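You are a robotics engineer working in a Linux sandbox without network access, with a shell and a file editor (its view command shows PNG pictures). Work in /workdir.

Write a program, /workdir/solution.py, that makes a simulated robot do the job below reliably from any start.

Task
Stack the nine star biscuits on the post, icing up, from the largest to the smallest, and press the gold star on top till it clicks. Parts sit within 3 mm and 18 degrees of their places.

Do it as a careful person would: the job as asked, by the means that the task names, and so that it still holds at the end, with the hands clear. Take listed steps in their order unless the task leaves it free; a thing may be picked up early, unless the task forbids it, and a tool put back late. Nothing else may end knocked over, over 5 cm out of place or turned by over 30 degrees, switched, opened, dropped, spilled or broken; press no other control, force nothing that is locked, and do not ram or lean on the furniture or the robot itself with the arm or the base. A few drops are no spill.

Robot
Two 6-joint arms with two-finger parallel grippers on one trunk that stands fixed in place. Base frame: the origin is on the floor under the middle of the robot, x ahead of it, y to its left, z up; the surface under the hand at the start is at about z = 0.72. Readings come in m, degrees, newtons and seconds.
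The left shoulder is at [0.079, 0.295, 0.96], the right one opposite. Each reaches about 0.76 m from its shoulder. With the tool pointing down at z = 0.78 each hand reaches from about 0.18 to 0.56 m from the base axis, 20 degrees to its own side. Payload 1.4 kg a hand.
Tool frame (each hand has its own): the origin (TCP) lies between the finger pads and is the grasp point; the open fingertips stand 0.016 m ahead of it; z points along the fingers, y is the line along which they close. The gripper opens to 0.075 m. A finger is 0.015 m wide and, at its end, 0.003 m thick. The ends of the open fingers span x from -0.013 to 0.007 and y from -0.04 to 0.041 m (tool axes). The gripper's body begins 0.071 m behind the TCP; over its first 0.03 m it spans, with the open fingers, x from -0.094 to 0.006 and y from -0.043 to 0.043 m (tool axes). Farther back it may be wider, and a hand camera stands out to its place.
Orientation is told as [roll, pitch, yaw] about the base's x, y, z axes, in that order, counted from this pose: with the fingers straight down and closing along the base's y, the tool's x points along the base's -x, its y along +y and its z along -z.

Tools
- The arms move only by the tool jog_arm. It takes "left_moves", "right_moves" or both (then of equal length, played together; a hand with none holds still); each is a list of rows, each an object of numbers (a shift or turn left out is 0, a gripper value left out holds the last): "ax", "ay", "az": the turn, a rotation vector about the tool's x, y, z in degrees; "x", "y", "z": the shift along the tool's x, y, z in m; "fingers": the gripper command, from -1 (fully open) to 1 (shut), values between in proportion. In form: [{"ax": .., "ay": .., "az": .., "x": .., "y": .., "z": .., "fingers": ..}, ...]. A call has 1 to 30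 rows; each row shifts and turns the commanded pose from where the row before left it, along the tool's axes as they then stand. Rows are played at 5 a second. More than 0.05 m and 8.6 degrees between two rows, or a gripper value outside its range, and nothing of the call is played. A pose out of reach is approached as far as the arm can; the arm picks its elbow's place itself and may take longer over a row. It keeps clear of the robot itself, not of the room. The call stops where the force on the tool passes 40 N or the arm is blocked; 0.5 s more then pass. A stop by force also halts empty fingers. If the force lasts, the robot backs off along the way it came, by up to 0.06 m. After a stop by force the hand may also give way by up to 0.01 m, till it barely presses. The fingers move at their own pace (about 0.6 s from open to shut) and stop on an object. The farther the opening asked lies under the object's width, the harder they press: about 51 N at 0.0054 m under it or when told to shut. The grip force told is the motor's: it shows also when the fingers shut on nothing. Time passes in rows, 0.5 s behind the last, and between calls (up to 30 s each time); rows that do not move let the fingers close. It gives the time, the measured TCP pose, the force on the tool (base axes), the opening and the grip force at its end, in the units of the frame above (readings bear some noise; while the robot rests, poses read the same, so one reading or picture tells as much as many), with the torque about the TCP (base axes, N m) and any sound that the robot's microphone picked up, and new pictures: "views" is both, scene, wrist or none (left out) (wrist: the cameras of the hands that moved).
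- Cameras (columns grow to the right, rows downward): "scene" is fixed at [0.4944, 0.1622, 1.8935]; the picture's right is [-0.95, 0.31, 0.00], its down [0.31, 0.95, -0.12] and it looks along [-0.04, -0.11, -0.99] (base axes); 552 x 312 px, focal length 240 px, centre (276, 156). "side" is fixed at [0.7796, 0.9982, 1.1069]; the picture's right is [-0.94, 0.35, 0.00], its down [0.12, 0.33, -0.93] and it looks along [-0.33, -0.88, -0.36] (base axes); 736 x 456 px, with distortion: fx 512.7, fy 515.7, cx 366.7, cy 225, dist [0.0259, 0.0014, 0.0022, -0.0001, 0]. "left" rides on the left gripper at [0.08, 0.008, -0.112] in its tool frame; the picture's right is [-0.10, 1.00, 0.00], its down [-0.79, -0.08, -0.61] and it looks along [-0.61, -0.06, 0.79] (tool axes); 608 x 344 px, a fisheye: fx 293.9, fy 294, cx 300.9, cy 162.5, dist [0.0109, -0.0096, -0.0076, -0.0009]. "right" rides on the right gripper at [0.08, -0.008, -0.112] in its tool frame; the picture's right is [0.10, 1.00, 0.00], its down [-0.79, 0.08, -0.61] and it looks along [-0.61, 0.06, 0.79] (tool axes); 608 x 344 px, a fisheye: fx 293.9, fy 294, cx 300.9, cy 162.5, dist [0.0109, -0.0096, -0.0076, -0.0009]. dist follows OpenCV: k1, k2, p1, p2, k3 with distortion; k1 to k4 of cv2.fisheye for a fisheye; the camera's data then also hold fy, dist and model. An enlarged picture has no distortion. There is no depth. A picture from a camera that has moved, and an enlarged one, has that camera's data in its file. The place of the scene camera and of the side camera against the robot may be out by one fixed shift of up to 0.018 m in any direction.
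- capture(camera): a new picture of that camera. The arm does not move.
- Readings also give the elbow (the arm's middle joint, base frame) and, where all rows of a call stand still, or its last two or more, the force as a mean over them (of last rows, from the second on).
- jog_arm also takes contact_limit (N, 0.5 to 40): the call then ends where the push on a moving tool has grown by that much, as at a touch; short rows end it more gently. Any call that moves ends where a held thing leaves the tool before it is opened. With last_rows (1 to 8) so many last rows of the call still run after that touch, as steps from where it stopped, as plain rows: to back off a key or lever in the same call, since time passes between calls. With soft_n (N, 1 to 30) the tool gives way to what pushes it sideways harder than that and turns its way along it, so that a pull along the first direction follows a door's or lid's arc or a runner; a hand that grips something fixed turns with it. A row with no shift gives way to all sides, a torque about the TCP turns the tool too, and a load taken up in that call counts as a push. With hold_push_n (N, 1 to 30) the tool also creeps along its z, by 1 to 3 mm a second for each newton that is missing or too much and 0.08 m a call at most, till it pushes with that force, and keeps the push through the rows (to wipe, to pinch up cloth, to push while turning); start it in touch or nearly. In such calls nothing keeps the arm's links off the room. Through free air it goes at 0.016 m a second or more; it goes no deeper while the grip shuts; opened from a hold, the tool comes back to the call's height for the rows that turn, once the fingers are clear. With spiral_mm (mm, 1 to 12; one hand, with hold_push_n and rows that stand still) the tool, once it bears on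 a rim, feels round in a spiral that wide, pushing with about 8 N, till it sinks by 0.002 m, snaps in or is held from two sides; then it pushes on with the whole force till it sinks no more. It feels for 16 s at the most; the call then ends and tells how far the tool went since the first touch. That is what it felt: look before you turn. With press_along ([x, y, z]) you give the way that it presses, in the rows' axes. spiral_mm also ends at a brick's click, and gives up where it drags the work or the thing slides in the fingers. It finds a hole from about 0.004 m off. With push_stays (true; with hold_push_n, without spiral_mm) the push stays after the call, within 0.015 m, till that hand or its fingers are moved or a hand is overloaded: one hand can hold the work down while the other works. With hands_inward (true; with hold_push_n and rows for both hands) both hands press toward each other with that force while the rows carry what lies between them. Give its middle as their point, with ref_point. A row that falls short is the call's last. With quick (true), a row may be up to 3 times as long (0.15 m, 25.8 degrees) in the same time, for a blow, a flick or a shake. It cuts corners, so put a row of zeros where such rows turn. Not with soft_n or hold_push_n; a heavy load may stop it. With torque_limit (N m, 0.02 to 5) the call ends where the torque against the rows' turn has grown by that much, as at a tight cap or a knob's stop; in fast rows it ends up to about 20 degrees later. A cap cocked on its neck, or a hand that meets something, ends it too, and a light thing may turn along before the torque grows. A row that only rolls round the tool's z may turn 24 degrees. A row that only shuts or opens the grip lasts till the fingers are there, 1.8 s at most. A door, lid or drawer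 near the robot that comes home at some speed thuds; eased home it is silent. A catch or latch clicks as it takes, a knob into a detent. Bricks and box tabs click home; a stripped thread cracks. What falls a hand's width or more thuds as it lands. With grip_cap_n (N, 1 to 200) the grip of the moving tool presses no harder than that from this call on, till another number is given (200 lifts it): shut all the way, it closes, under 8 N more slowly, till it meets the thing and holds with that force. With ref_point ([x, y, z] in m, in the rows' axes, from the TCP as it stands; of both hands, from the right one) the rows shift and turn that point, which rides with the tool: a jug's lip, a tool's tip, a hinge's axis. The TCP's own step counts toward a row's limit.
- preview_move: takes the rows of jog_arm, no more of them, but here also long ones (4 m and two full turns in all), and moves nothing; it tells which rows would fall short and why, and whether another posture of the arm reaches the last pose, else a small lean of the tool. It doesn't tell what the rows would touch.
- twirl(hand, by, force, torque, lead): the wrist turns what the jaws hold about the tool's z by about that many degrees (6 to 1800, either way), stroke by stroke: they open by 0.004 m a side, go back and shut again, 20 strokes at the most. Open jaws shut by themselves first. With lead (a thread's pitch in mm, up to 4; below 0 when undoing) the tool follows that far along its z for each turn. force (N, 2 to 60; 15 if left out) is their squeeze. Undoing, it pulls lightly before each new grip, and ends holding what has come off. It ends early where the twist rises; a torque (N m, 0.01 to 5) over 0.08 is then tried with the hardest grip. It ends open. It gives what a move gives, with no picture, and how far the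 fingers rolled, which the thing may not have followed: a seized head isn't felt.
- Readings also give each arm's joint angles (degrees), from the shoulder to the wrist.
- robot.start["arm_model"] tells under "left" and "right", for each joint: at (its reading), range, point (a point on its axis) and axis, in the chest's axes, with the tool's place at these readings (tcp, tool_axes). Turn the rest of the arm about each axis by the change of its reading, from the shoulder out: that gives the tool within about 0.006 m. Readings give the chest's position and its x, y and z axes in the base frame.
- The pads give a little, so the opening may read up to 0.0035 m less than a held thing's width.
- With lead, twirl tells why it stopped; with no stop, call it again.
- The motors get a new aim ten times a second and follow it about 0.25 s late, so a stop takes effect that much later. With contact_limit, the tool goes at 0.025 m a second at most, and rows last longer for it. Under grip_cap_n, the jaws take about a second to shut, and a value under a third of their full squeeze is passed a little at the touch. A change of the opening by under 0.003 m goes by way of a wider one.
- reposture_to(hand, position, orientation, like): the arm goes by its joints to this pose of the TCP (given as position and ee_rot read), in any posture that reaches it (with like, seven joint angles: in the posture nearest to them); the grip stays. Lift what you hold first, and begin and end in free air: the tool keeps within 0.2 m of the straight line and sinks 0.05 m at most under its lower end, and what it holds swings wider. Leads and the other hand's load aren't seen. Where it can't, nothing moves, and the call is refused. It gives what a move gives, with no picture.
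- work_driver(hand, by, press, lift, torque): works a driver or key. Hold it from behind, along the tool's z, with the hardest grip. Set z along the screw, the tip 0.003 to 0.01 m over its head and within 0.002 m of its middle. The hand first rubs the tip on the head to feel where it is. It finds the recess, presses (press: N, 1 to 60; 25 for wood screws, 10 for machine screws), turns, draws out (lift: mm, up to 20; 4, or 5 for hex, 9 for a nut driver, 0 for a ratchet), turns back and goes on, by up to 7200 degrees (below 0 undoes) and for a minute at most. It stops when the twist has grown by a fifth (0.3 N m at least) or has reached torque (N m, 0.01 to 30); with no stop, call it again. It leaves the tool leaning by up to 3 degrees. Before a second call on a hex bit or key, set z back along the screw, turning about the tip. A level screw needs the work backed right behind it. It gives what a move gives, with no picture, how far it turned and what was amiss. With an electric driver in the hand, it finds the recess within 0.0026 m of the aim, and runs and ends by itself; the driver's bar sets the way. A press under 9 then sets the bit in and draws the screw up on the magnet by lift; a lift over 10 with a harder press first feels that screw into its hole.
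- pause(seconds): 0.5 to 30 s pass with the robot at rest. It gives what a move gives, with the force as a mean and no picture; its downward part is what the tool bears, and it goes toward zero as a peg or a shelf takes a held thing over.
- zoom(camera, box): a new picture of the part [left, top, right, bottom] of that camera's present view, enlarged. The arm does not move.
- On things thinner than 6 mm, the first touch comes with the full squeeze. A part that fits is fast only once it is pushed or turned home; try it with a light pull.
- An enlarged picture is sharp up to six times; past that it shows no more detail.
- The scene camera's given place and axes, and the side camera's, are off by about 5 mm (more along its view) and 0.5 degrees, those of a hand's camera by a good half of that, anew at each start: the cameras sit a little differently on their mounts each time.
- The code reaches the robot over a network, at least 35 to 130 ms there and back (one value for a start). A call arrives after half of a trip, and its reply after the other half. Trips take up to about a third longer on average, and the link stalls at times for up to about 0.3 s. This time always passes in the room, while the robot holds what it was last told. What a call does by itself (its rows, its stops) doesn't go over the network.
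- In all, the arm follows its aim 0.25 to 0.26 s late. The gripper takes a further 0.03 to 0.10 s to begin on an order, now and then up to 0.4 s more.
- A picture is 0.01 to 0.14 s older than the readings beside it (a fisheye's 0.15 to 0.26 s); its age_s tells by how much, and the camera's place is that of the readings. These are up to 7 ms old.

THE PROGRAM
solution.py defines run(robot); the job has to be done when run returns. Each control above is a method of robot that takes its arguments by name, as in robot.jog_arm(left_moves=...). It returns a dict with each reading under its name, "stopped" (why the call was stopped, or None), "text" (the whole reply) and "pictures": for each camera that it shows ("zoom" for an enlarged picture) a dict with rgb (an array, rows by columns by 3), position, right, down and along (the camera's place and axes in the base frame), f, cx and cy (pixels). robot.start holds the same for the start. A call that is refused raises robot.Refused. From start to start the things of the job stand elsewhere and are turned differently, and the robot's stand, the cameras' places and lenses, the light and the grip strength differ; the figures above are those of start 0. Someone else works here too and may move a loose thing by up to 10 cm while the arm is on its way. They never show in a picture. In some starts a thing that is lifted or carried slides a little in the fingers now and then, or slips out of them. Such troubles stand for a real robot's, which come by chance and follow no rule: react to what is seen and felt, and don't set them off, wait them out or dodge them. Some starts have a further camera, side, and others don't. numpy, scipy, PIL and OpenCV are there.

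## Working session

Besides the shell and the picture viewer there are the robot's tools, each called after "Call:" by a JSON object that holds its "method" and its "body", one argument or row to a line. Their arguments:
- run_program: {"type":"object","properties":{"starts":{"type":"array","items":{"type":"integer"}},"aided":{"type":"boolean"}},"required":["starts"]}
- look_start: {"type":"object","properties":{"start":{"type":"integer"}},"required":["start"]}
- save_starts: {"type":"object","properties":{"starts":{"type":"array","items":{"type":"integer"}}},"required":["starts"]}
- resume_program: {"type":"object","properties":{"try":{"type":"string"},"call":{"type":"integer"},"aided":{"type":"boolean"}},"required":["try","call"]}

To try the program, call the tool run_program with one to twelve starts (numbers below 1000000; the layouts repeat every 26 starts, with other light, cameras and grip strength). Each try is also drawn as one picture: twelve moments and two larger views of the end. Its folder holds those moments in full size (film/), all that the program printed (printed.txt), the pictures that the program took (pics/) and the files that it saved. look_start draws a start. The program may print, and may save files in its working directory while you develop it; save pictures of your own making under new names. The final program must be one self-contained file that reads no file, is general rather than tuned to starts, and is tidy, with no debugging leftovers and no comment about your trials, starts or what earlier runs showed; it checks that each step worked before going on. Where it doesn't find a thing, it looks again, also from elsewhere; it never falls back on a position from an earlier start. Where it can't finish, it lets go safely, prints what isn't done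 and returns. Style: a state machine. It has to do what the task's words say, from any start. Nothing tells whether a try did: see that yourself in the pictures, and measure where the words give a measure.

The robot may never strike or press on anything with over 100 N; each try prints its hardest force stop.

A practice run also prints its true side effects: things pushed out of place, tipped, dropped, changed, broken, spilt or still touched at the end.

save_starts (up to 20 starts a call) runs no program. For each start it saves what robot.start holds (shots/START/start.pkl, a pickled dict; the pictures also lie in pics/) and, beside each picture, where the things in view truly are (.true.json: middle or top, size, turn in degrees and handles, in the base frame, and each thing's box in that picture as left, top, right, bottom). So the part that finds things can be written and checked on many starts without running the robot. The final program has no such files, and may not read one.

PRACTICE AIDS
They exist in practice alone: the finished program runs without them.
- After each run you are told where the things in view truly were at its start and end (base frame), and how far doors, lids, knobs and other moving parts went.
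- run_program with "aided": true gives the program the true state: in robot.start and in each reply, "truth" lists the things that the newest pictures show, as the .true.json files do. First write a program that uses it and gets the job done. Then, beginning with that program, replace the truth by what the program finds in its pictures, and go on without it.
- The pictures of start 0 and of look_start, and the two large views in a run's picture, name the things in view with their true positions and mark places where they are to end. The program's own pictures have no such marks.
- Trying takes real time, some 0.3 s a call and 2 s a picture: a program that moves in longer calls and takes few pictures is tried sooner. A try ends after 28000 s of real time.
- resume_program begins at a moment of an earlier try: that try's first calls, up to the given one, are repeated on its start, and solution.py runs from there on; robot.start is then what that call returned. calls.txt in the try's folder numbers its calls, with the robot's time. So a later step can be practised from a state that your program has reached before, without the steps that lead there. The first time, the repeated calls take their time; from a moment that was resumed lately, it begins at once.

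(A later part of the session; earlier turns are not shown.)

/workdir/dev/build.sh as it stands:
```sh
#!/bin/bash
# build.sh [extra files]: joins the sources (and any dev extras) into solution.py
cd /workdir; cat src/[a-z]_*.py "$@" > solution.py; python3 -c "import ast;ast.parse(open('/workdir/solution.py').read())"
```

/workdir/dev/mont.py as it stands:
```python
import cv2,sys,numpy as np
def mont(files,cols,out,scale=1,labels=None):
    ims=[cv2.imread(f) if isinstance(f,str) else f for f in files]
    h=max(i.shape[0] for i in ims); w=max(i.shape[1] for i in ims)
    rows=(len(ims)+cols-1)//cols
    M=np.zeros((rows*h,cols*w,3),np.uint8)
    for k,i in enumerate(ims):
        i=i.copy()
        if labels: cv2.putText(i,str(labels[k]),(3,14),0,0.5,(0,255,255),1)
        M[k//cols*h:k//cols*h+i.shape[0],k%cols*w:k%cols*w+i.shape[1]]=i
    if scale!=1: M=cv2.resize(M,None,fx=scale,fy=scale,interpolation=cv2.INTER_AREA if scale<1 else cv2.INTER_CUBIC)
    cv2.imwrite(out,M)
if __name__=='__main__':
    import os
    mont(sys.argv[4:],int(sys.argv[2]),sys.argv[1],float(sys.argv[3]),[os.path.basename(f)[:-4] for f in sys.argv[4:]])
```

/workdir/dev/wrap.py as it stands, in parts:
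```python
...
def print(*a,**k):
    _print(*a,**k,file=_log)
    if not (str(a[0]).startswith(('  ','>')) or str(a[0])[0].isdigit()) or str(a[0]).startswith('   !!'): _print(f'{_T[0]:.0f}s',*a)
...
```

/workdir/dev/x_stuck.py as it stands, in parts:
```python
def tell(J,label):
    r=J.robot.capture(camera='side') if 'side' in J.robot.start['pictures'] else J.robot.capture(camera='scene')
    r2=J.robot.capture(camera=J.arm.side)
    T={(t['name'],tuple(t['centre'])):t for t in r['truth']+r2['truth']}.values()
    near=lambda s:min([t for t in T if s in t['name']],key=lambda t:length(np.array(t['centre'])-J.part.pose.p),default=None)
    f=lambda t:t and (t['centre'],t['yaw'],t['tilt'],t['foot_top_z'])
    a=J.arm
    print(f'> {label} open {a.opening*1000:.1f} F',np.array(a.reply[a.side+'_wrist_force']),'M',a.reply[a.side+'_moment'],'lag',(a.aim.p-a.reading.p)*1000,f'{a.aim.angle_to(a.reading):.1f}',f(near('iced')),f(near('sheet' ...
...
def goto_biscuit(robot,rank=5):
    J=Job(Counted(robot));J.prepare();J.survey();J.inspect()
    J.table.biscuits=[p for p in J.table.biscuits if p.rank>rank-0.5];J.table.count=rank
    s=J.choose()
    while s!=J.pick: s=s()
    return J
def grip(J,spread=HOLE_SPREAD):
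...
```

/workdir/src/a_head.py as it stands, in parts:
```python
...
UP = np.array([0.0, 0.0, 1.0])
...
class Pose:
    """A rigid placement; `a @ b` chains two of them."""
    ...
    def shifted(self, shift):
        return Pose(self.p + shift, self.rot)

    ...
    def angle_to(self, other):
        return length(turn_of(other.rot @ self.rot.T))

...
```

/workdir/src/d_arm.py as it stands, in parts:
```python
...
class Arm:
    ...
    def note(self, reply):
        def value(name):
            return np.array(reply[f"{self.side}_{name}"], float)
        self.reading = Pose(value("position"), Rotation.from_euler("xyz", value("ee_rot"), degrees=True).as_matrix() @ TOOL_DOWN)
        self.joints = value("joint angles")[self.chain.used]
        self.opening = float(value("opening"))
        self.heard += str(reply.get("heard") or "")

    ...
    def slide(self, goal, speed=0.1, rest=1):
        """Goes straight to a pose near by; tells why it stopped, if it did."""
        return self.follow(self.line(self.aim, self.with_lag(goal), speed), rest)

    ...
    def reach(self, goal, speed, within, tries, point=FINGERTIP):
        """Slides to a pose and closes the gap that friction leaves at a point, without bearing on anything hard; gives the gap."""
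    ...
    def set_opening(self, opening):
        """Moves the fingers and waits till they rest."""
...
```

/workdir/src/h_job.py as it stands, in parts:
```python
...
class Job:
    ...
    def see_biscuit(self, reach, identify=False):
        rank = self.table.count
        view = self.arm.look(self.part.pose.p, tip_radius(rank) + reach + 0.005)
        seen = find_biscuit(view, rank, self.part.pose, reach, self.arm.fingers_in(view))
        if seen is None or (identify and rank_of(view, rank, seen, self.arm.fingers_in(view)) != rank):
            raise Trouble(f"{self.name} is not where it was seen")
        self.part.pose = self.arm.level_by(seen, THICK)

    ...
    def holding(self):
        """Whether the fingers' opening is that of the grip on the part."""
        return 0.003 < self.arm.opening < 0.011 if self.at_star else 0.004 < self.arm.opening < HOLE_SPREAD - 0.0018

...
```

```bash
cd /workdir; ls runs/031_start60 runs/031_start60/pics | head -80; cat runs/031_start60/log.txt | grep '^>' | cut -c1-260; ls shots | head -40 | tr '\n' ' '; python3 - <<'E'
import json,glob
for f in sorted(glob.glob('/workdir/shots/8/pics/*.true.json'))[:1]+sorted(glob.glob('/workdir/shots/8/*.true.json'))[:1]:
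    print(f)
    d=json.load(open(f))
    for t in (d if isinstance(d,list) else d.get('things',d)): print(t)
E
```

```text
runs/031_start60:
calls.txt
film
film.png
log.txt
look_000.pkl
look_001.pkl
look_002.pkl
look_003.pkl
look_004.pkl
look_005.pkl
look_006.pkl
look_007.pkl
look_008.pkl
look_009.pkl
look_010.pkl
ov_000.jpg
ov_001.jpg
ov_002.jpg
ov_003.jpg
ov_004.jpg
ov_005.jpg
ov_006.jpg
ov_007.jpg
ov_008.jpg
ov_009.jpg
ov_010.jpg
pics
printed.txt
solution.py

runs/031_start60/pics:
000_left.json
000_left.png
000_right.json
000_right.png
000_scene.json
000_scene.png
000_side.json
000_side.png
003_zoom.json
003_zoom.png
008_zoom.json
008_zoom.png
011_scene.json
011_scene.png
012_zoom.json
012_zoom.png
013_zoom.json
013_zoom.png
014_zoom.json
014_zoom.png
015_zoom.json
015_zoom.png
016_zoom.json
016_zoom.png
017_zoom.json
017_zoom.png
018_zoom.json
018_zoom.png
019_zoom.json
019_zoom.png
020_zoom.json
020_zoom.png
021_zoom.json
021_zoom.png
024_zoom.json
024_zoom.png
025_zoom.json
025_zoom.png
028_zoom.json
028_zoom.png
031_zoom.json
031_zoom.png
036_side.json
036_side.png
037_left.json
037_left.png
041_side.json
041_side.png
> gripped open 6.8 F [-0.8 -1.3  3.6] M [-0.01, 0.03, 0.0] lag [-1.6 -0.8 -3.5] 0.8 ([0.37, 0.481, 0.731], 49.0, 0, [0.725, 0.737]) ([0.494, 0.452, 0.724], -71.0, 0, [0.72, 0.729])
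> lifted open 6.8 F [ 0.  -0.2 -3.8] M [0.0, 0.05, 0.06] lag [14.1  6.4 11. ] 3.6 ([0.363, 0.478, 0.738], 49.0, 2, [0.731, 0.746]) ([0.488, 0.449, 0.728], -71.0, 2, [0.72, 0.736])
> 0 30s open 7.0 F [-0.3  0.3 -2. ] M [0.01, 0.02, 0.08] lag [13.2  6.  10.2] 3.3 ([0.364, 0.479, 0.739], 49.0, 2, [0.731, 0.746]) ([0.488, 0.449, 0.728], -71.0, 2, [0.72, 0.737])
> 0 60s open 7.2 F [ 0.2 -0.3 -1.7] M [-0.02, -0.01, 0.03] lag [12.7  5.7  9.6] 3.2 ([0.365, 0.48, 0.739], 49.0, 2, [0.731, 0.747]) ([0.489, 0.449, 0.728], -71.0, 2, [0.72, 0.737])
> 0 90s open 7.2 F [-0.7  0.9 -1.5] M [-0.01, 0.04, 0.02] lag [12.2  5.5  9.2] 3.1 ([0.365, 0.48, 0.739], 49.0, 2, [0.731, 0.747]) ([0.489, 0.449, 0.728], -71.0, 2, [0.72, 0.737])
> 0 120s open 7.8 F [-0.6  0.5 -2.5] M [0.04, 0.01, -0.01] lag [11.8  5.5  9.1] 3.0 ([0.366, 0.48, 0.738], 49.0, 2, [0.731, 0.746]) ([0.49, 0.45, 0.728], -71.0, 2, [0.72, 0.736])
> 0 150s open 7.8 F [-0.4 -0.4 -1.5] M [0.01, 0.03, 0.03] lag [11.6  5.5  8.9] 3.0 ([0.366, 0.48, 0.739], 49.0, 2, [0.731, 0.746]) ([0.49, 0.45, 0.728], -71.0, 2, [0.72, 0.736])
> down open 2.0 F [-0.1 -0.4  0. ] M [0.0, 0.02, -0.01] lag [-0.2 -2.6  1. ] 0.7 ([0.365, 0.48, 0.731], 49.0, 0, [0.725, 0.738]) ([0.49, 0.45, 0.724], -71.0, 0, [0.72, 0.729])
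> gripped open 6.4 F [-0.9  0.3 -0.2] M [-0.06, -0.01, 0.01] lag [-2.6 -3.3 -3.5] 0.6 ([0.367, 0.481, 0.731], 49.0, 0, [0.725, 0.738]) ([0.491, 0.45, 0.724], -71.0, 0, [0.72, 0.729])
> lifted open 7.2 F [-0.7 -0.6 -2.6] M [0.0, 0.06, 0.0] lag [14.1  5.6  9.5] 3.5 ([0.364, 0.478, 0.739], 49.0, 2, [0.731, 0.746]) ([0.489, 0.447, 0.728], -71.0, 2, [0.72, 0.736])
> 1 30s open 7.8 F [-0.6 -0.4 -1.4] M [-0.01, 0.02, -0.02] lag [13.3  5.4  9.1] 3.4 ([0.365, 0.478, 0.738], 49.0, 2, [0.731, 0.746]) ([0.489, 0.448, 0.728], -71.0, 2, [0.72, 0.736])
> 1 60s open 7.8 F [-0.2 -0.3 -2.3] M [-0.01, 0.02, -0.01] lag [12.9  5.3  8.9] 3.3 ([0.365, 0.478, 0.738], 49.0, 2, [0.731, 0.746]) ([0.49, 0.448, 0.728], -71.0, 2, [0.72, 0.736])
> 1 90s open 7.8 F [-0.3 -0.2 -2.4] M [-0.02, 0.02, -0.01] lag [12.7  5.1  8.8] 3.3 ([0.366, 0.478, 0.738], 49.0, 2, [0.731, 0.746]) ([0.49, 0.448, 0.728], -71.0, 2, [0.72, 0.736])
> 1 120s open 7.8 F [ 0.  -1.1 -1.8] M [-0.01, 0.06, -0.01] lag [12.5  5.   8.7] 3.2 ([0.366, 0.478, 0.739], 49.0, 2, [0.731, 0.746]) ([0.49, 0.448, 0.728], -71.0, 2, [0.72, 0.736])
> 1 150s open 7.8 F [-0.8  0.7 -0.9] M [0.0, 0.02, -0.03] lag [12.3  4.9  8.6] 3.2 ([0.366, 0.478, 0.739], 49.0, 2, [0.731, 0.746]) ([0.49, 0.448, 0.728], -71.0, 2, [0.72, 0.736])
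> down open 2.0 F [-0.5  0.  -0.9] M [-0.01, -0.01, -0.01] lag [ 1.3 -0.2  2.7] 0.2 ([0.366, 0.478, 0.732], 49.0, 0, [0.725, 0.738]) ([0.49, 0.448, 0.724], -71.0, 0, [0.72, 0.729])
> gripped open 6.4 F [-1.2 -0.2  1.3] M [0.05, -0.01, 0.01] lag [-1.5 -3.4 -3. ] 1.0 ([0.367, 0.479, 0.732], 49.0, 0, [0.725, 0.738]) ([0.491, 0.448, 0.724], -71.0, 0, [0.72, 0.729])
> lifted open 7.2 F [ 0.1  0.1 -2.8] M [0.0, 0.07, -0.02] lag [14.5  5.7 10.8] 3.6 ([0.364, 0.476, 0.739], 49.0, 2, [0.731, 0.746]) ([0.488, 0.446, 0.728], -71.0, 2, [0.72, 0.736])
> 2 30s open 7.8 F [-0.7  0.  -2.5] M [-0.02, 0.03, -0.02] lag [14.1  5.6 10.5] 3.5 ([0.364, 0.476, 0.738], 49.0, 2, [0.731, 0.746]) ([0.488, 0.446, 0.728], -71.0, 2, [0.72, 0.735])
> 2 60s open 7.8 F [ 0.1 -0.9 -1.7] M [0.0, 0.04, 0.01] lag [13.8  5.4 10. ] 3.4 ([0.364, 0.476, 0.738], 49.0, 2, [0.731, 0.746]) ([0.489, 0.446, 0.728], -71.0, 2, [0.72, 0.736])
> 2 90s open 7.8 F [-1.3 -0.8 -2.3] M [-0.01, 0.03, 0.01] lag [13.5  5.3  9.8] 3.3 ([0.365, 0.476, 0.739], 49.0, 2, [0.731, 0.746]) ([0.489, 0.446, 0.728], -71.0, 2, [0.72, 0.736])
> 2 120s open 7.8 F [ 0.1 -1.2 -2.2] M [-0.02, 0.05, 0.02] lag [13.3  5.2  9.6] 3.3 ([0.365, 0.476, 0.739], 49.0, 2, [0.731, 0.746]) ([0.489, 0.446, 0.728], -71.0, 2, [0.72, 0.736])
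> 2 150s open 7.8 F [-0.6  0.6 -2.2] M [-0.06, 0.02, -0.01] lag [12.9  5.3  9.4] 3.2 ([0.365, 0.476, 0.739], 49.0, 2, [0.731, 0.747]) ([0.49, 0.446, 0.728], -71.0, 2, [0.72, 0.736])
> down open 1.8 F [-0.6  0.2 -0.8] M [-0.02, -0.01, 0.0] lag [ 1.9 -0.2  2.8] 0.4 ([0.365, 0.476, 0.732], 49.0, 0, [0.726, 0.739]) ([0.49, 0.446, 0.724], -71.0, 0, [0.72, 0.729])
> gripped open 6.4 F [0.6 0.7 1.4] M [-0.04, 0.03, 0.0] lag [-1.6 -1.4 -1.7] 0.4 ([0.366, 0.476, 0.732], 49.0, 0, [0.726, 0.739]) ([0.491, 0.446, 0.724], -71.0, 0, [0.72, 0.729])
> lifted open 6.8 F [-0.6 -0.8 -1.3] M [0.01, 0.03, 0.01] lag [12.7  4.7  7.5] 3.3 ([0.361, 0.473, 0.739], 49.0, 2, [0.731, 0.747]) ([0.486, 0.443, 0.728], -71.0, 2, [0.72, 0.736])
> 3 30s open 7.0 F [-0.8  0.  -0.6] M [-0.04, 0.03, -0.01] lag [12.4  4.5  7.5] 3.3 ([0.362, 0.473, 0.738], 49.0, 2, [0.731, 0.746]) ([0.486, 0.443, 0.728], -71.0, 2, [0.72, 0.735])
> 3 60s open 7.2 F [ 0.7 -0.2 -2.1] M [0.0, 0.01, 0.02] lag [12.2  4.2  7.5] 3.2 ([0.362, 0.473, 0.738], 49.0, 2, [0.731, 0.745]) ([0.486, 0.443, 0.727], -71.0, 1, [0.72, 0.735])
> 3 90s open 10.0 F [ 0.1  1.1 -0.9] M [0.04, 0.0, -0.02] lag [4.1 1.  2.5] 1.0 ([0.362, 0.474, 0.732], 49.0, 1, [0.726, 0.739]) ([0.487, 0.444, 0.724], -71.0, 0, [0.72, 0.729])
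> down open 1.8 F [-0.9 -0.5 -0.1] M [-0.02, -0.03, 0.0] lag [-1.1  0.2  0.5] 0.2 ([0.36, 0.473, 0.732], 49.0, 1, [0.726, 0.739]) ([0.484, 0.444, 0.724], -71.0, 0, [0.72, 0.729])
0 1 10 11 12 13 14 15 16 17 18 19 2 20 21 22 23 24 25 3 4 5 6 7 8 9 /workdir/shots/8/pics/000_left.true.json
{'name': 'iced star biscuit', 'centre': [0.633, -0.053, 0.73], 'size': [0.116, 0.102, 0.012], 'yaw': 103.0, 'tilt': 0, 'foot_top_z': [0.724, 0.736]}
{'name': 'iced star biscuit', 'centre': [0.534, 0.509, 0.73], 'size': [0.094, 0.108, 0.012], 'yaw': -160.0, 'tilt': 0, 'foot_top_z': [0.724, 0.736], 'box': [469, 132, 518, 184]}
{'name': 'iced star biscuit', 'centre': [0.566, 0.372, 0.73], 'size': [0.099, 0.087, 0.012], 'yaw': -52.0, 'tilt': 0, 'foot_top_z': [0.724, 0.736], 'box': [426, 156, 452, 175]}
{'name': 'iced star biscuit', 'centre': [0.635, -0.216, 0.73], 'size': [0.08, 0.091, 0.012], 'yaw': -64.0, 'tilt': 0, 'foot_top_z': [0.724, 0.736], 'box': [132, 205, 155, 227]}
{'name': 'iced star biscuit', 'centre': [0.508, -0.267, 0.73], 'size': [0.083, 0.073, 0.012], 'yaw': -59.0, 'tilt': 0, 'foot_top_z': [0.724, 0.736], 'box': [89, 162, 124, 197]}
{'name': 'iced star biscuit', 'centre': [0.368, 0.48, 0.731], 'size': [0.066, 0.074, 0.012], 'yaw': 49.0, 'tilt': 0, 'foot_top_z': [0.725, 0.737], 'box': [482, 53, 525, 103]}
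{'name': 'iced star biscuit', 'centre': [0.634, 0.178, 0.726], 'size': [0.066, 0.058, 0.012], 'yaw': -150.0, 'tilt': 0, 'foot_top_z': [0.72, 0.732], 'box': [309, 199, 344, 225]}
{'name': 'iced star biscuit', 'centre': [0.492, -0.063, 0.726], 'size': [0.051, 0.058, 0.012], 'yaw': -40.0, 'tilt': 0, 'foot_top_z': [0.72, 0.732], 'box': [170, 150, 198, 178]}
{'name': 'iced star biscuit', 'centre': [0.34, 0.095, 0.726], 'size': [0.05, 0.044, 0.012], 'yaw': 54.0, 'tilt': 0, 'foot_top_z': [0.72, 0.732], 'box': [235, 53, 270, 90]}
{'name': 'gold star finial', 'centre': [0.381, -0.144, 0.743], 'size': [0.038, 0.022, 0.045], 'yaw': 87.0, 'tilt': 0, 'foot_top_z': [0.72, 0.765], 'box': [109, 111, 132, 132]}
{'name': 'biscuit tree stand', 'centre': [0.47, 0.13, 0.79], 'size': [0.112, 0.112, 0.14], 'yaw': -90.0, 'tilt': 0, 'foot_top_z': [0.72, 0.86], 'box': [254, 113, 326, 208]}
{'name': 'cake pillar', 'centre': [0.445, -0.795, 0.794], 'size': [0.023, 0.023, 0.136], 'yaw': -90.0, 'tilt': 0, 'foot_top_z': [0.726, 0.862], 'box': [-23, 176, -10, 196]}
{'name': 'cake pillar', 'centre': [0.445, -0.845, 0.794], 'size': [0.023, 0.023, 0.136], 'yaw': -90.0, 'tilt': 0, 'foot_top_z': [0.726, 0.862], 'box': [-25, 177, -15, 193]}
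{'name': 'cake pillar', 'centre': [0.445, -0.895, 0.794], 'size': [0.023, 0.023, 0.136], 'yaw': -90.0, 'tilt': 0, 'foot_top_z': [0.726, 0.862], 'box': [-25, 177, -19, 188]}
{'name': 'baking sheet', 'centre': [0.493, 0.451, 0.724], 'size': [0.38, 0.22, 0.009], 'yaw': -71.0, 'tilt': 0, 'foot_top_z': [0.72, 0.729], 'box': [354, 28, 562, 204]}
{'name': 'pillar holder', 'centre': [0.445, -0.87, 0.74], 'size': [0.21, 0.07, 0.04], 'yaw': -90.0, 'tilt': 0, 'foot_top_z': [0.72, 0.76], 'box': [-26, 160, 4, 191]}
```

```bash
cd /workdir; python3 dev/mont.py dev/m.png 2 1.2 runs/031_start60/ov_001.jpg runs/031_start60/ov_002.jpg runs/031_start60/ov_003.jpg runs/031_start60/pics/037_left.png; cat runs/029_start60/log.txt | cut -c1-220 | head -80
```

```text
0s prepare k=0 left az=0 lean=0.0 r0 s0 open=75.0 calls=0
   calibrate left True [ 6.3 -0.6  0.5]
   calibrate right True [ 2.4 -1.9 -4.7]
17s survey k=0 left az=0 lean=0.0 r0 s0 open=75.0 calls=8
   stand [482.8 134.9 720. ] ranks [0.04, 1.01, 2.03, 3.13, 4.1, 5.05, 5.99, 6.94, 7.93] bare [(609, 0.81, [0.39, -0.14])]
17s inspect k=0 left az=0 lean=0.0 r0 s0 open=75.0 calls=19
   [0] stand [0.77, 0.89] 168 [-12.5  -3.2  -0.7] [ 0.8  0.6 -0. ]
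   [1] yaw [0.95] 456 31.385594821800773
23s approach k=5 left az=49 lean=42 r0 s0 open=75.0 calls=22
   [2] biscuit [0.99] 358 [-6.8 -6.2  2.5] [-0.1  0.2  1.4]
   [3] biscuit [1.0] 360 [-0.4 -1.5 -0.5] [ 0.4  0.6 -0.5]
   settle 1 1.2 [0.6 0.3 1. ] 0.3
   !! None stopped in row 3 (left hand): the force on the tool passed its limit at 40 N (the readings are from after the stop); the commanded pose is now the measured one
> press 199 2 z 1.3 open 0.0 F [-0.8 -0.2  2.4] M [0.02, -0.04, -0.01] lag [-6.3 -3.  -5.2] 1.5 ([0.368, 0.48, 0.731], 49.0, 0, [0.725, 0.737]) ([0.493, 0.451, 0.724], -71.0, 0, [0.72, 0.729])
   !! None stopped in row 3 (left hand): the force on the tool passed its limit at 40 N (the readings are from after the stop); the commanded pose is now the measured one
   !! None stopped in row 3 (left hand): the force on the tool passed its limit at 40 N (the readings are from after the stop); the commanded pose is now the measured one
> press 199 5 z 1.9 open 0.0 F [-0.1 -0.4  0.3] M [0.02, 0.0, 0.02] lag [0. 0. 0.] 0.0 ([0.368, 0.48, 0.731], 49.0, 0, [0.725, 0.737]) ([0.493, 0.451, 0.724], -71.0, 0, [0.72, 0.729])
   !! None stopped in row 3 (left hand): the force on the tool passed its limit at 40 N (the readings are from after the stop); the commanded pose is now the measured one
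> press 199 8 z 0.9 open 0.0 F [1.  0.  2.4] M [-0.01, 0.01, 0.01] lag [-8.2 -4.8 -5.1] 1.9 ([0.368, 0.48, 0.731], 49.0, 0, [0.725, 0.737]) ([0.493, 0.451, 0.724], -71.0, 0, [0.72, 0.729])
   !! None stopped in row 2 (left hand): the force on the tool passed its limit at 40 N (the readings are from after the stop); the commanded pose is now the measured one
> press 199 11 z 0.9 open 0.0 F [0.5 0.6 2.3] M [0.03, -0.04, -0.02] lag [-8.8 -4.9 -5.3] 2.1 ([0.368, 0.481, 0.731], 49.0, 0, [0.724, 0.737]) ([0.493, 0.451, 0.724], -71.0, 0, [0.72, 0.729])
> up open 0.0 F [ 0.2 -0.1 -0.5] M [-0.01, -0.03, 0.0] lag [2.  1.4 4. ] 0.7 ([0.368, 0.481, 0.731], 49.0, 0, [0.724, 0.737]) ([0.493, 0.451, 0.724], -71.0, 0, [0.72, 0.729])
   [4] biscuit [1.0] 360 [ 0.4 -0.5 -0.1] [ 0.2  0.  -0.1]
   settle 0 0.5 [-0.3  0.3 -0.3] 0.1
> press 139 2 z 0.6 open 0.0 F [-0.1  1.3  7.3] M [0.02, 0.05, -0.01] lag [-12.1  -8.2 -14.1] 3.1 ([0.369, 0.481, 0.73], 49.0, 0, [0.724, 0.737]) ([0.493, 0.451, 0.724], -71.0, 0, [0.72, 0.729])
> press 139 5 z -1.1 open 0.0 F [-0.7 -0.8 18.4] M [-0.12, 0.02, -0.02] lag [-36.  -22.7 -30.8] 8.6 ([0.369, 0.481, 0.73], 49.0, 0, [0.724, 0.737]) ([0.493, 0.451, 0.724], -71.0, 0, [0.72, 0.729])
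> up open 0.0 F [ 0.  -0.9 -0.8] M [0.02, 0.01, -0.01] lag [4.4 2.5 5.4] 0.7 ([0.369, 0.481, 0.73], 49.0, 1, [0.724, 0.737]) ([0.493, 0.451, 0.724], -71.0, 0, [0.72, 0.729])
   [5] biscuit [1.0] 360 [ 0.2  0.6 -0.1] [-0.7 -0.3 -0.1]
   settle 1 1.2 [-0.1  1.1  0.1] 0.3
> press 259 2 z 0.1 open 0.0 F [-0.3 -0.9  6.5] M [-0.01, 0.02, -0.03] lag [-12.1  -5.9 -13.4] 2.9 ([0.369, 0.481, 0.73], 49.0, 1, [0.724, 0.737]) ([0.493, 0.451, 0.724], -71.0, 0, [0.72, 0.729])
> press 259 5 z -1.4 open 0.0 F [-2.4 -2.2 20.2] M [-0.06, 0.01, 0.01] lag [-33.9 -18.5 -30.1] 7.7 ([0.369, 0.481, 0.73], 49.0, 0, [0.724, 0.736]) ([0.493, 0.451, 0.724], -71.0, 0, [0.72, 0.729])
> up open 0.0 F [-0.2  0.2 -0.5] M [0.03, 0.02, 0.0] lag [4.  3.3 2.9] 0.7 ([0.369, 0.481, 0.73], 49.0, 0, [0.724, 0.736]) ([0.493, 0.451, 0.724], -71.0, 0, [0.72, 0.729])
   [6] biscuit [1.0] 360 [-0.5  1.  -0.1] [0.5 0.3 0.2]
   settle 4 0.6 [0.6 0.1 0.3] 1.0
   !! None stopped in row 2 (left hand): the force on the tool passed its limit at 40 N (the readings are from after the stop); the commanded pose is now the measured one
> press 199 2 z 0.9 open 0.0 F [1.1 0.  2.2] M [-0.06, 0.01, -0.02] lag [-4.4 -2.7 -5.6] 1.0 ([0.369, 0.481, 0.73], 49.0, 0, [0.724, 0.736]) ([0.493, 0.451, 0.724], -71.0, 0, [0.72, 0.729])
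   !! None stopped in row 3 (left hand): the force on the tool passed its limit at 40 N (the readings are from after the stop); the commanded pose is now the measured one
   !! None stopped in row 3 (left hand): the force on the tool passed its limit at 40 N (the readings are from after the stop); the commanded pose is now the measured one
> press 199 5 z 1.3 open 0.0 F [-0.2 -0.2 -1.3] M [-0.03, -0.02, 0.0] lag [0. 0. 0.] 0.0 ([0.369, 0.481, 0.73], 49.0, 0, [0.724, 0.736]) ([0.493, 0.451, 0.724], -71.0, 0, [0.72, 0.729])
   !! None stopped in row 3 (left hand): the force on the tool passed its limit at 40 N (the readings are from after the stop); the commanded pose is now the measured one
> press 199 8 z 1.4 open 0.0 F [-0.4 -0.4 -0.1] M [0.01, 0.01, 0.0] lag [0. 0. 0.] 0.0 ([0.369, 0.481, 0.73], 49.0, 0, [0.724, 0.736]) ([0.493, 0.451, 0.724], -71.0, 0, [0.72, 0.729])
> press 199 11 z -0.4 open 0.0 F [-0.9  0.3 10.8] M [-0.04, 0.04, 0.01] lag [-18.8 -11.  -16.2] 4.5 ([0.369, 0.481, 0.73], 49.0, 0, [0.724, 0.736]) ([0.493, 0.451, 0.724], -71.0, 0, [0.72, 0.729])
> up open 0.0 F [-0.1  0.7 -0.3] M [0.01, 0.0, 0.01] lag [4.1 1.7 3.3] 1.0 ([0.369, 0.481, 0.73], 49.0, 0, [0.724, 0.736]) ([0.493, 0.451, 0.724], -71.0, 0, [0.72, 0.729])
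```

View /workdir/dev/m.png

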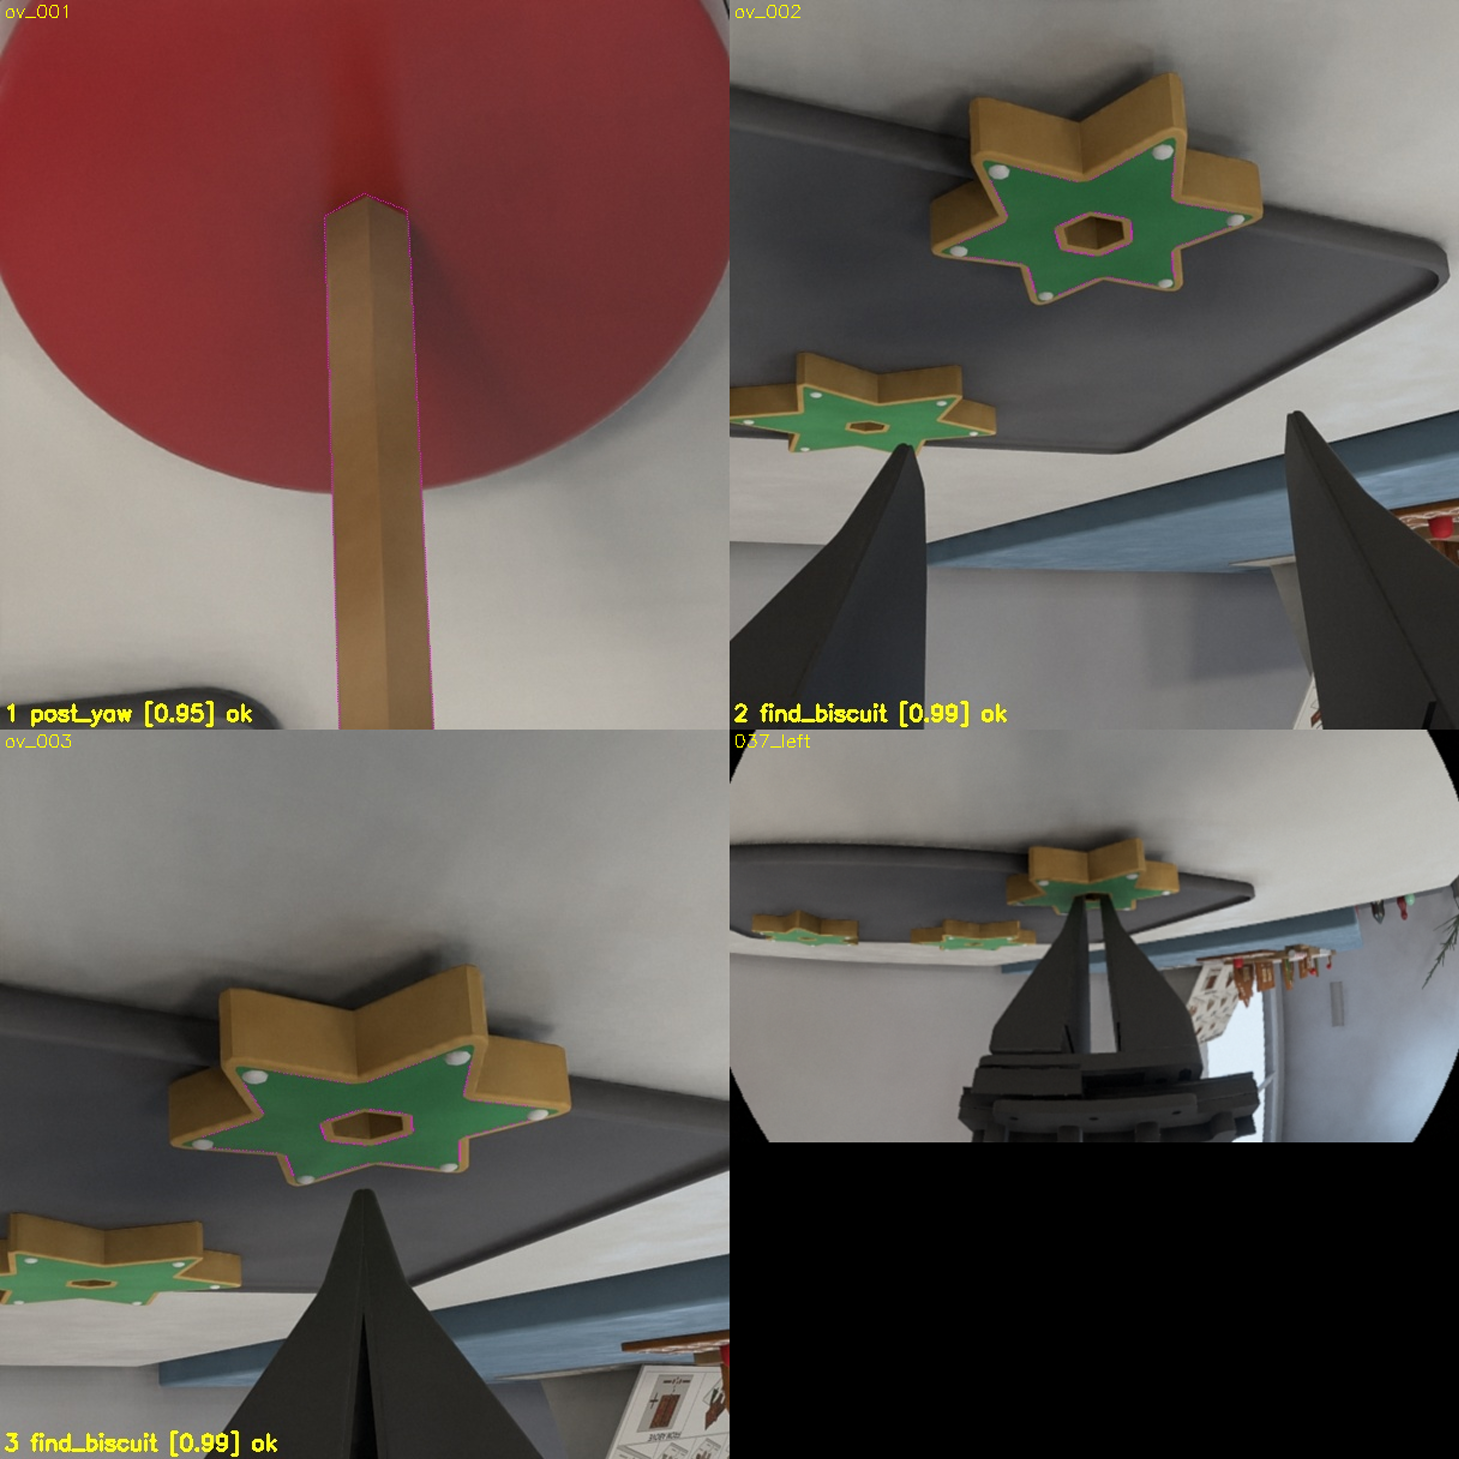

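```bash
cd /workdir; cat > dev/x1.py <<'E'
def run(robot):
    J=goto_biscuit(robot);a=J.arm;first=None
    for k in range(28):
        g=grip(J);first=first or g
        home=Pose((*first.p[:2],g.p[2]),g.rot)
        for i in range(3): a.slide(home.shifted(UP*0.012),0.03)
        tell(J,f'{k} lifted')
        for i in range(3):
            a.note(robot.pause(seconds=30))
            if not J.holding() or a.aim.angle_to(a.reading)<2.2: break
        tell(J,f'{k} {i*30+30}s')
        if J.holding() and a.aim.angle_to(a.reading)<2.2:
            a.slide(home.shifted(UP*0.03),0.03);tell(J,'free?');break
        a.reach(home,0.02,0.001,3);a.set_opening(0.002);a.slide(g.shifted(UP*0.03));tell(J,'down');J.see_biscuit(0.03)
E
dev/build.sh dev/wrap.py dev/x_stuck.py dev/x1.py
```

```text
(no output)
```

Call:
{"method": "run_program", "body": {
  "starts": [60],
  "aided": true
}}

```text
start 60: the program ran to its end; ended at 1879 s after 698 calls; force stops 0; side effects: none; picture: runs/033_start60/film.png
truly, at the start (base frame, m): iced star biscuit middle [0.633, -0.053, 0.73], turned 103.0 degrees; iced star biscuit middle [0.534, 0.509, 0.73], turned -160.0 degrees; iced star biscuit middle [0.566, 0.372, 0.73], turned -52.0 degrees; iced star biscuit middle [0.635, -0.216, 0.73], turned -64.0 degrees; iced star biscuit middle [0.508, -0.267, 0.73], turned -59.0 degrees; iced star biscuit middle [0.368, 0.48, 0.731], turned 49.0 degrees; iced star biscuit middle [0.634, 0.178, 0.726], turned -150.0 degrees; iced star biscuit middle [0.492, -0.063, 0.726], turned -40.0 degrees; iced star biscuit middle [0.34, 0.095, 0.726], turned 54.0 degrees; gold star finial middle [0.381, -0.144, 0.743], turned 87.0 degrees; biscuit tree stand middle [0.47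, 0.13, 0.79], turned -90.0 degrees; baking sheet middle [0.603, -0.164, 0.724], turned -111.0 degrees; baking sheet middle [0.493, 0.451, 0.724], turned -71.0 degrees
truly, at the end (base frame, m): iced star biscuit middle [0.633, -0.053, 0.73], turned 103.0 degrees; iced star biscuit middle [0.528, 0.508, 0.73], turned -157.0 degrees; iced star biscuit middle [0.581, 0.377, 0.73], turned -46.0 degrees; iced star biscuit middle [0.635, -0.216, 0.73], turned -64.0 degrees; iced star biscuit middle [0.508, -0.267, 0.73], turned -59.0 degrees; iced star biscuit middle [0.365, 0.479, 0.732], turned 51.0 degrees; iced star biscuit middle [0.634, 0.178, 0.726], turned -150.0 degrees; iced star biscuit middle [0.492, -0.063, 0.726], turned -40.0 degrees; iced star biscuit middle [0.34, 0.095, 0.726], turned 54.0 degrees; gold star finial middle [0.381, -0.144, 0.743], turned 87.0 degrees; baking sheet middle [0.491, 0.453, 0.724], turned -69.0 degrees; biscuit tree stand middle [0.47, 0.13, 0.79], turned -90.0 degrees
```

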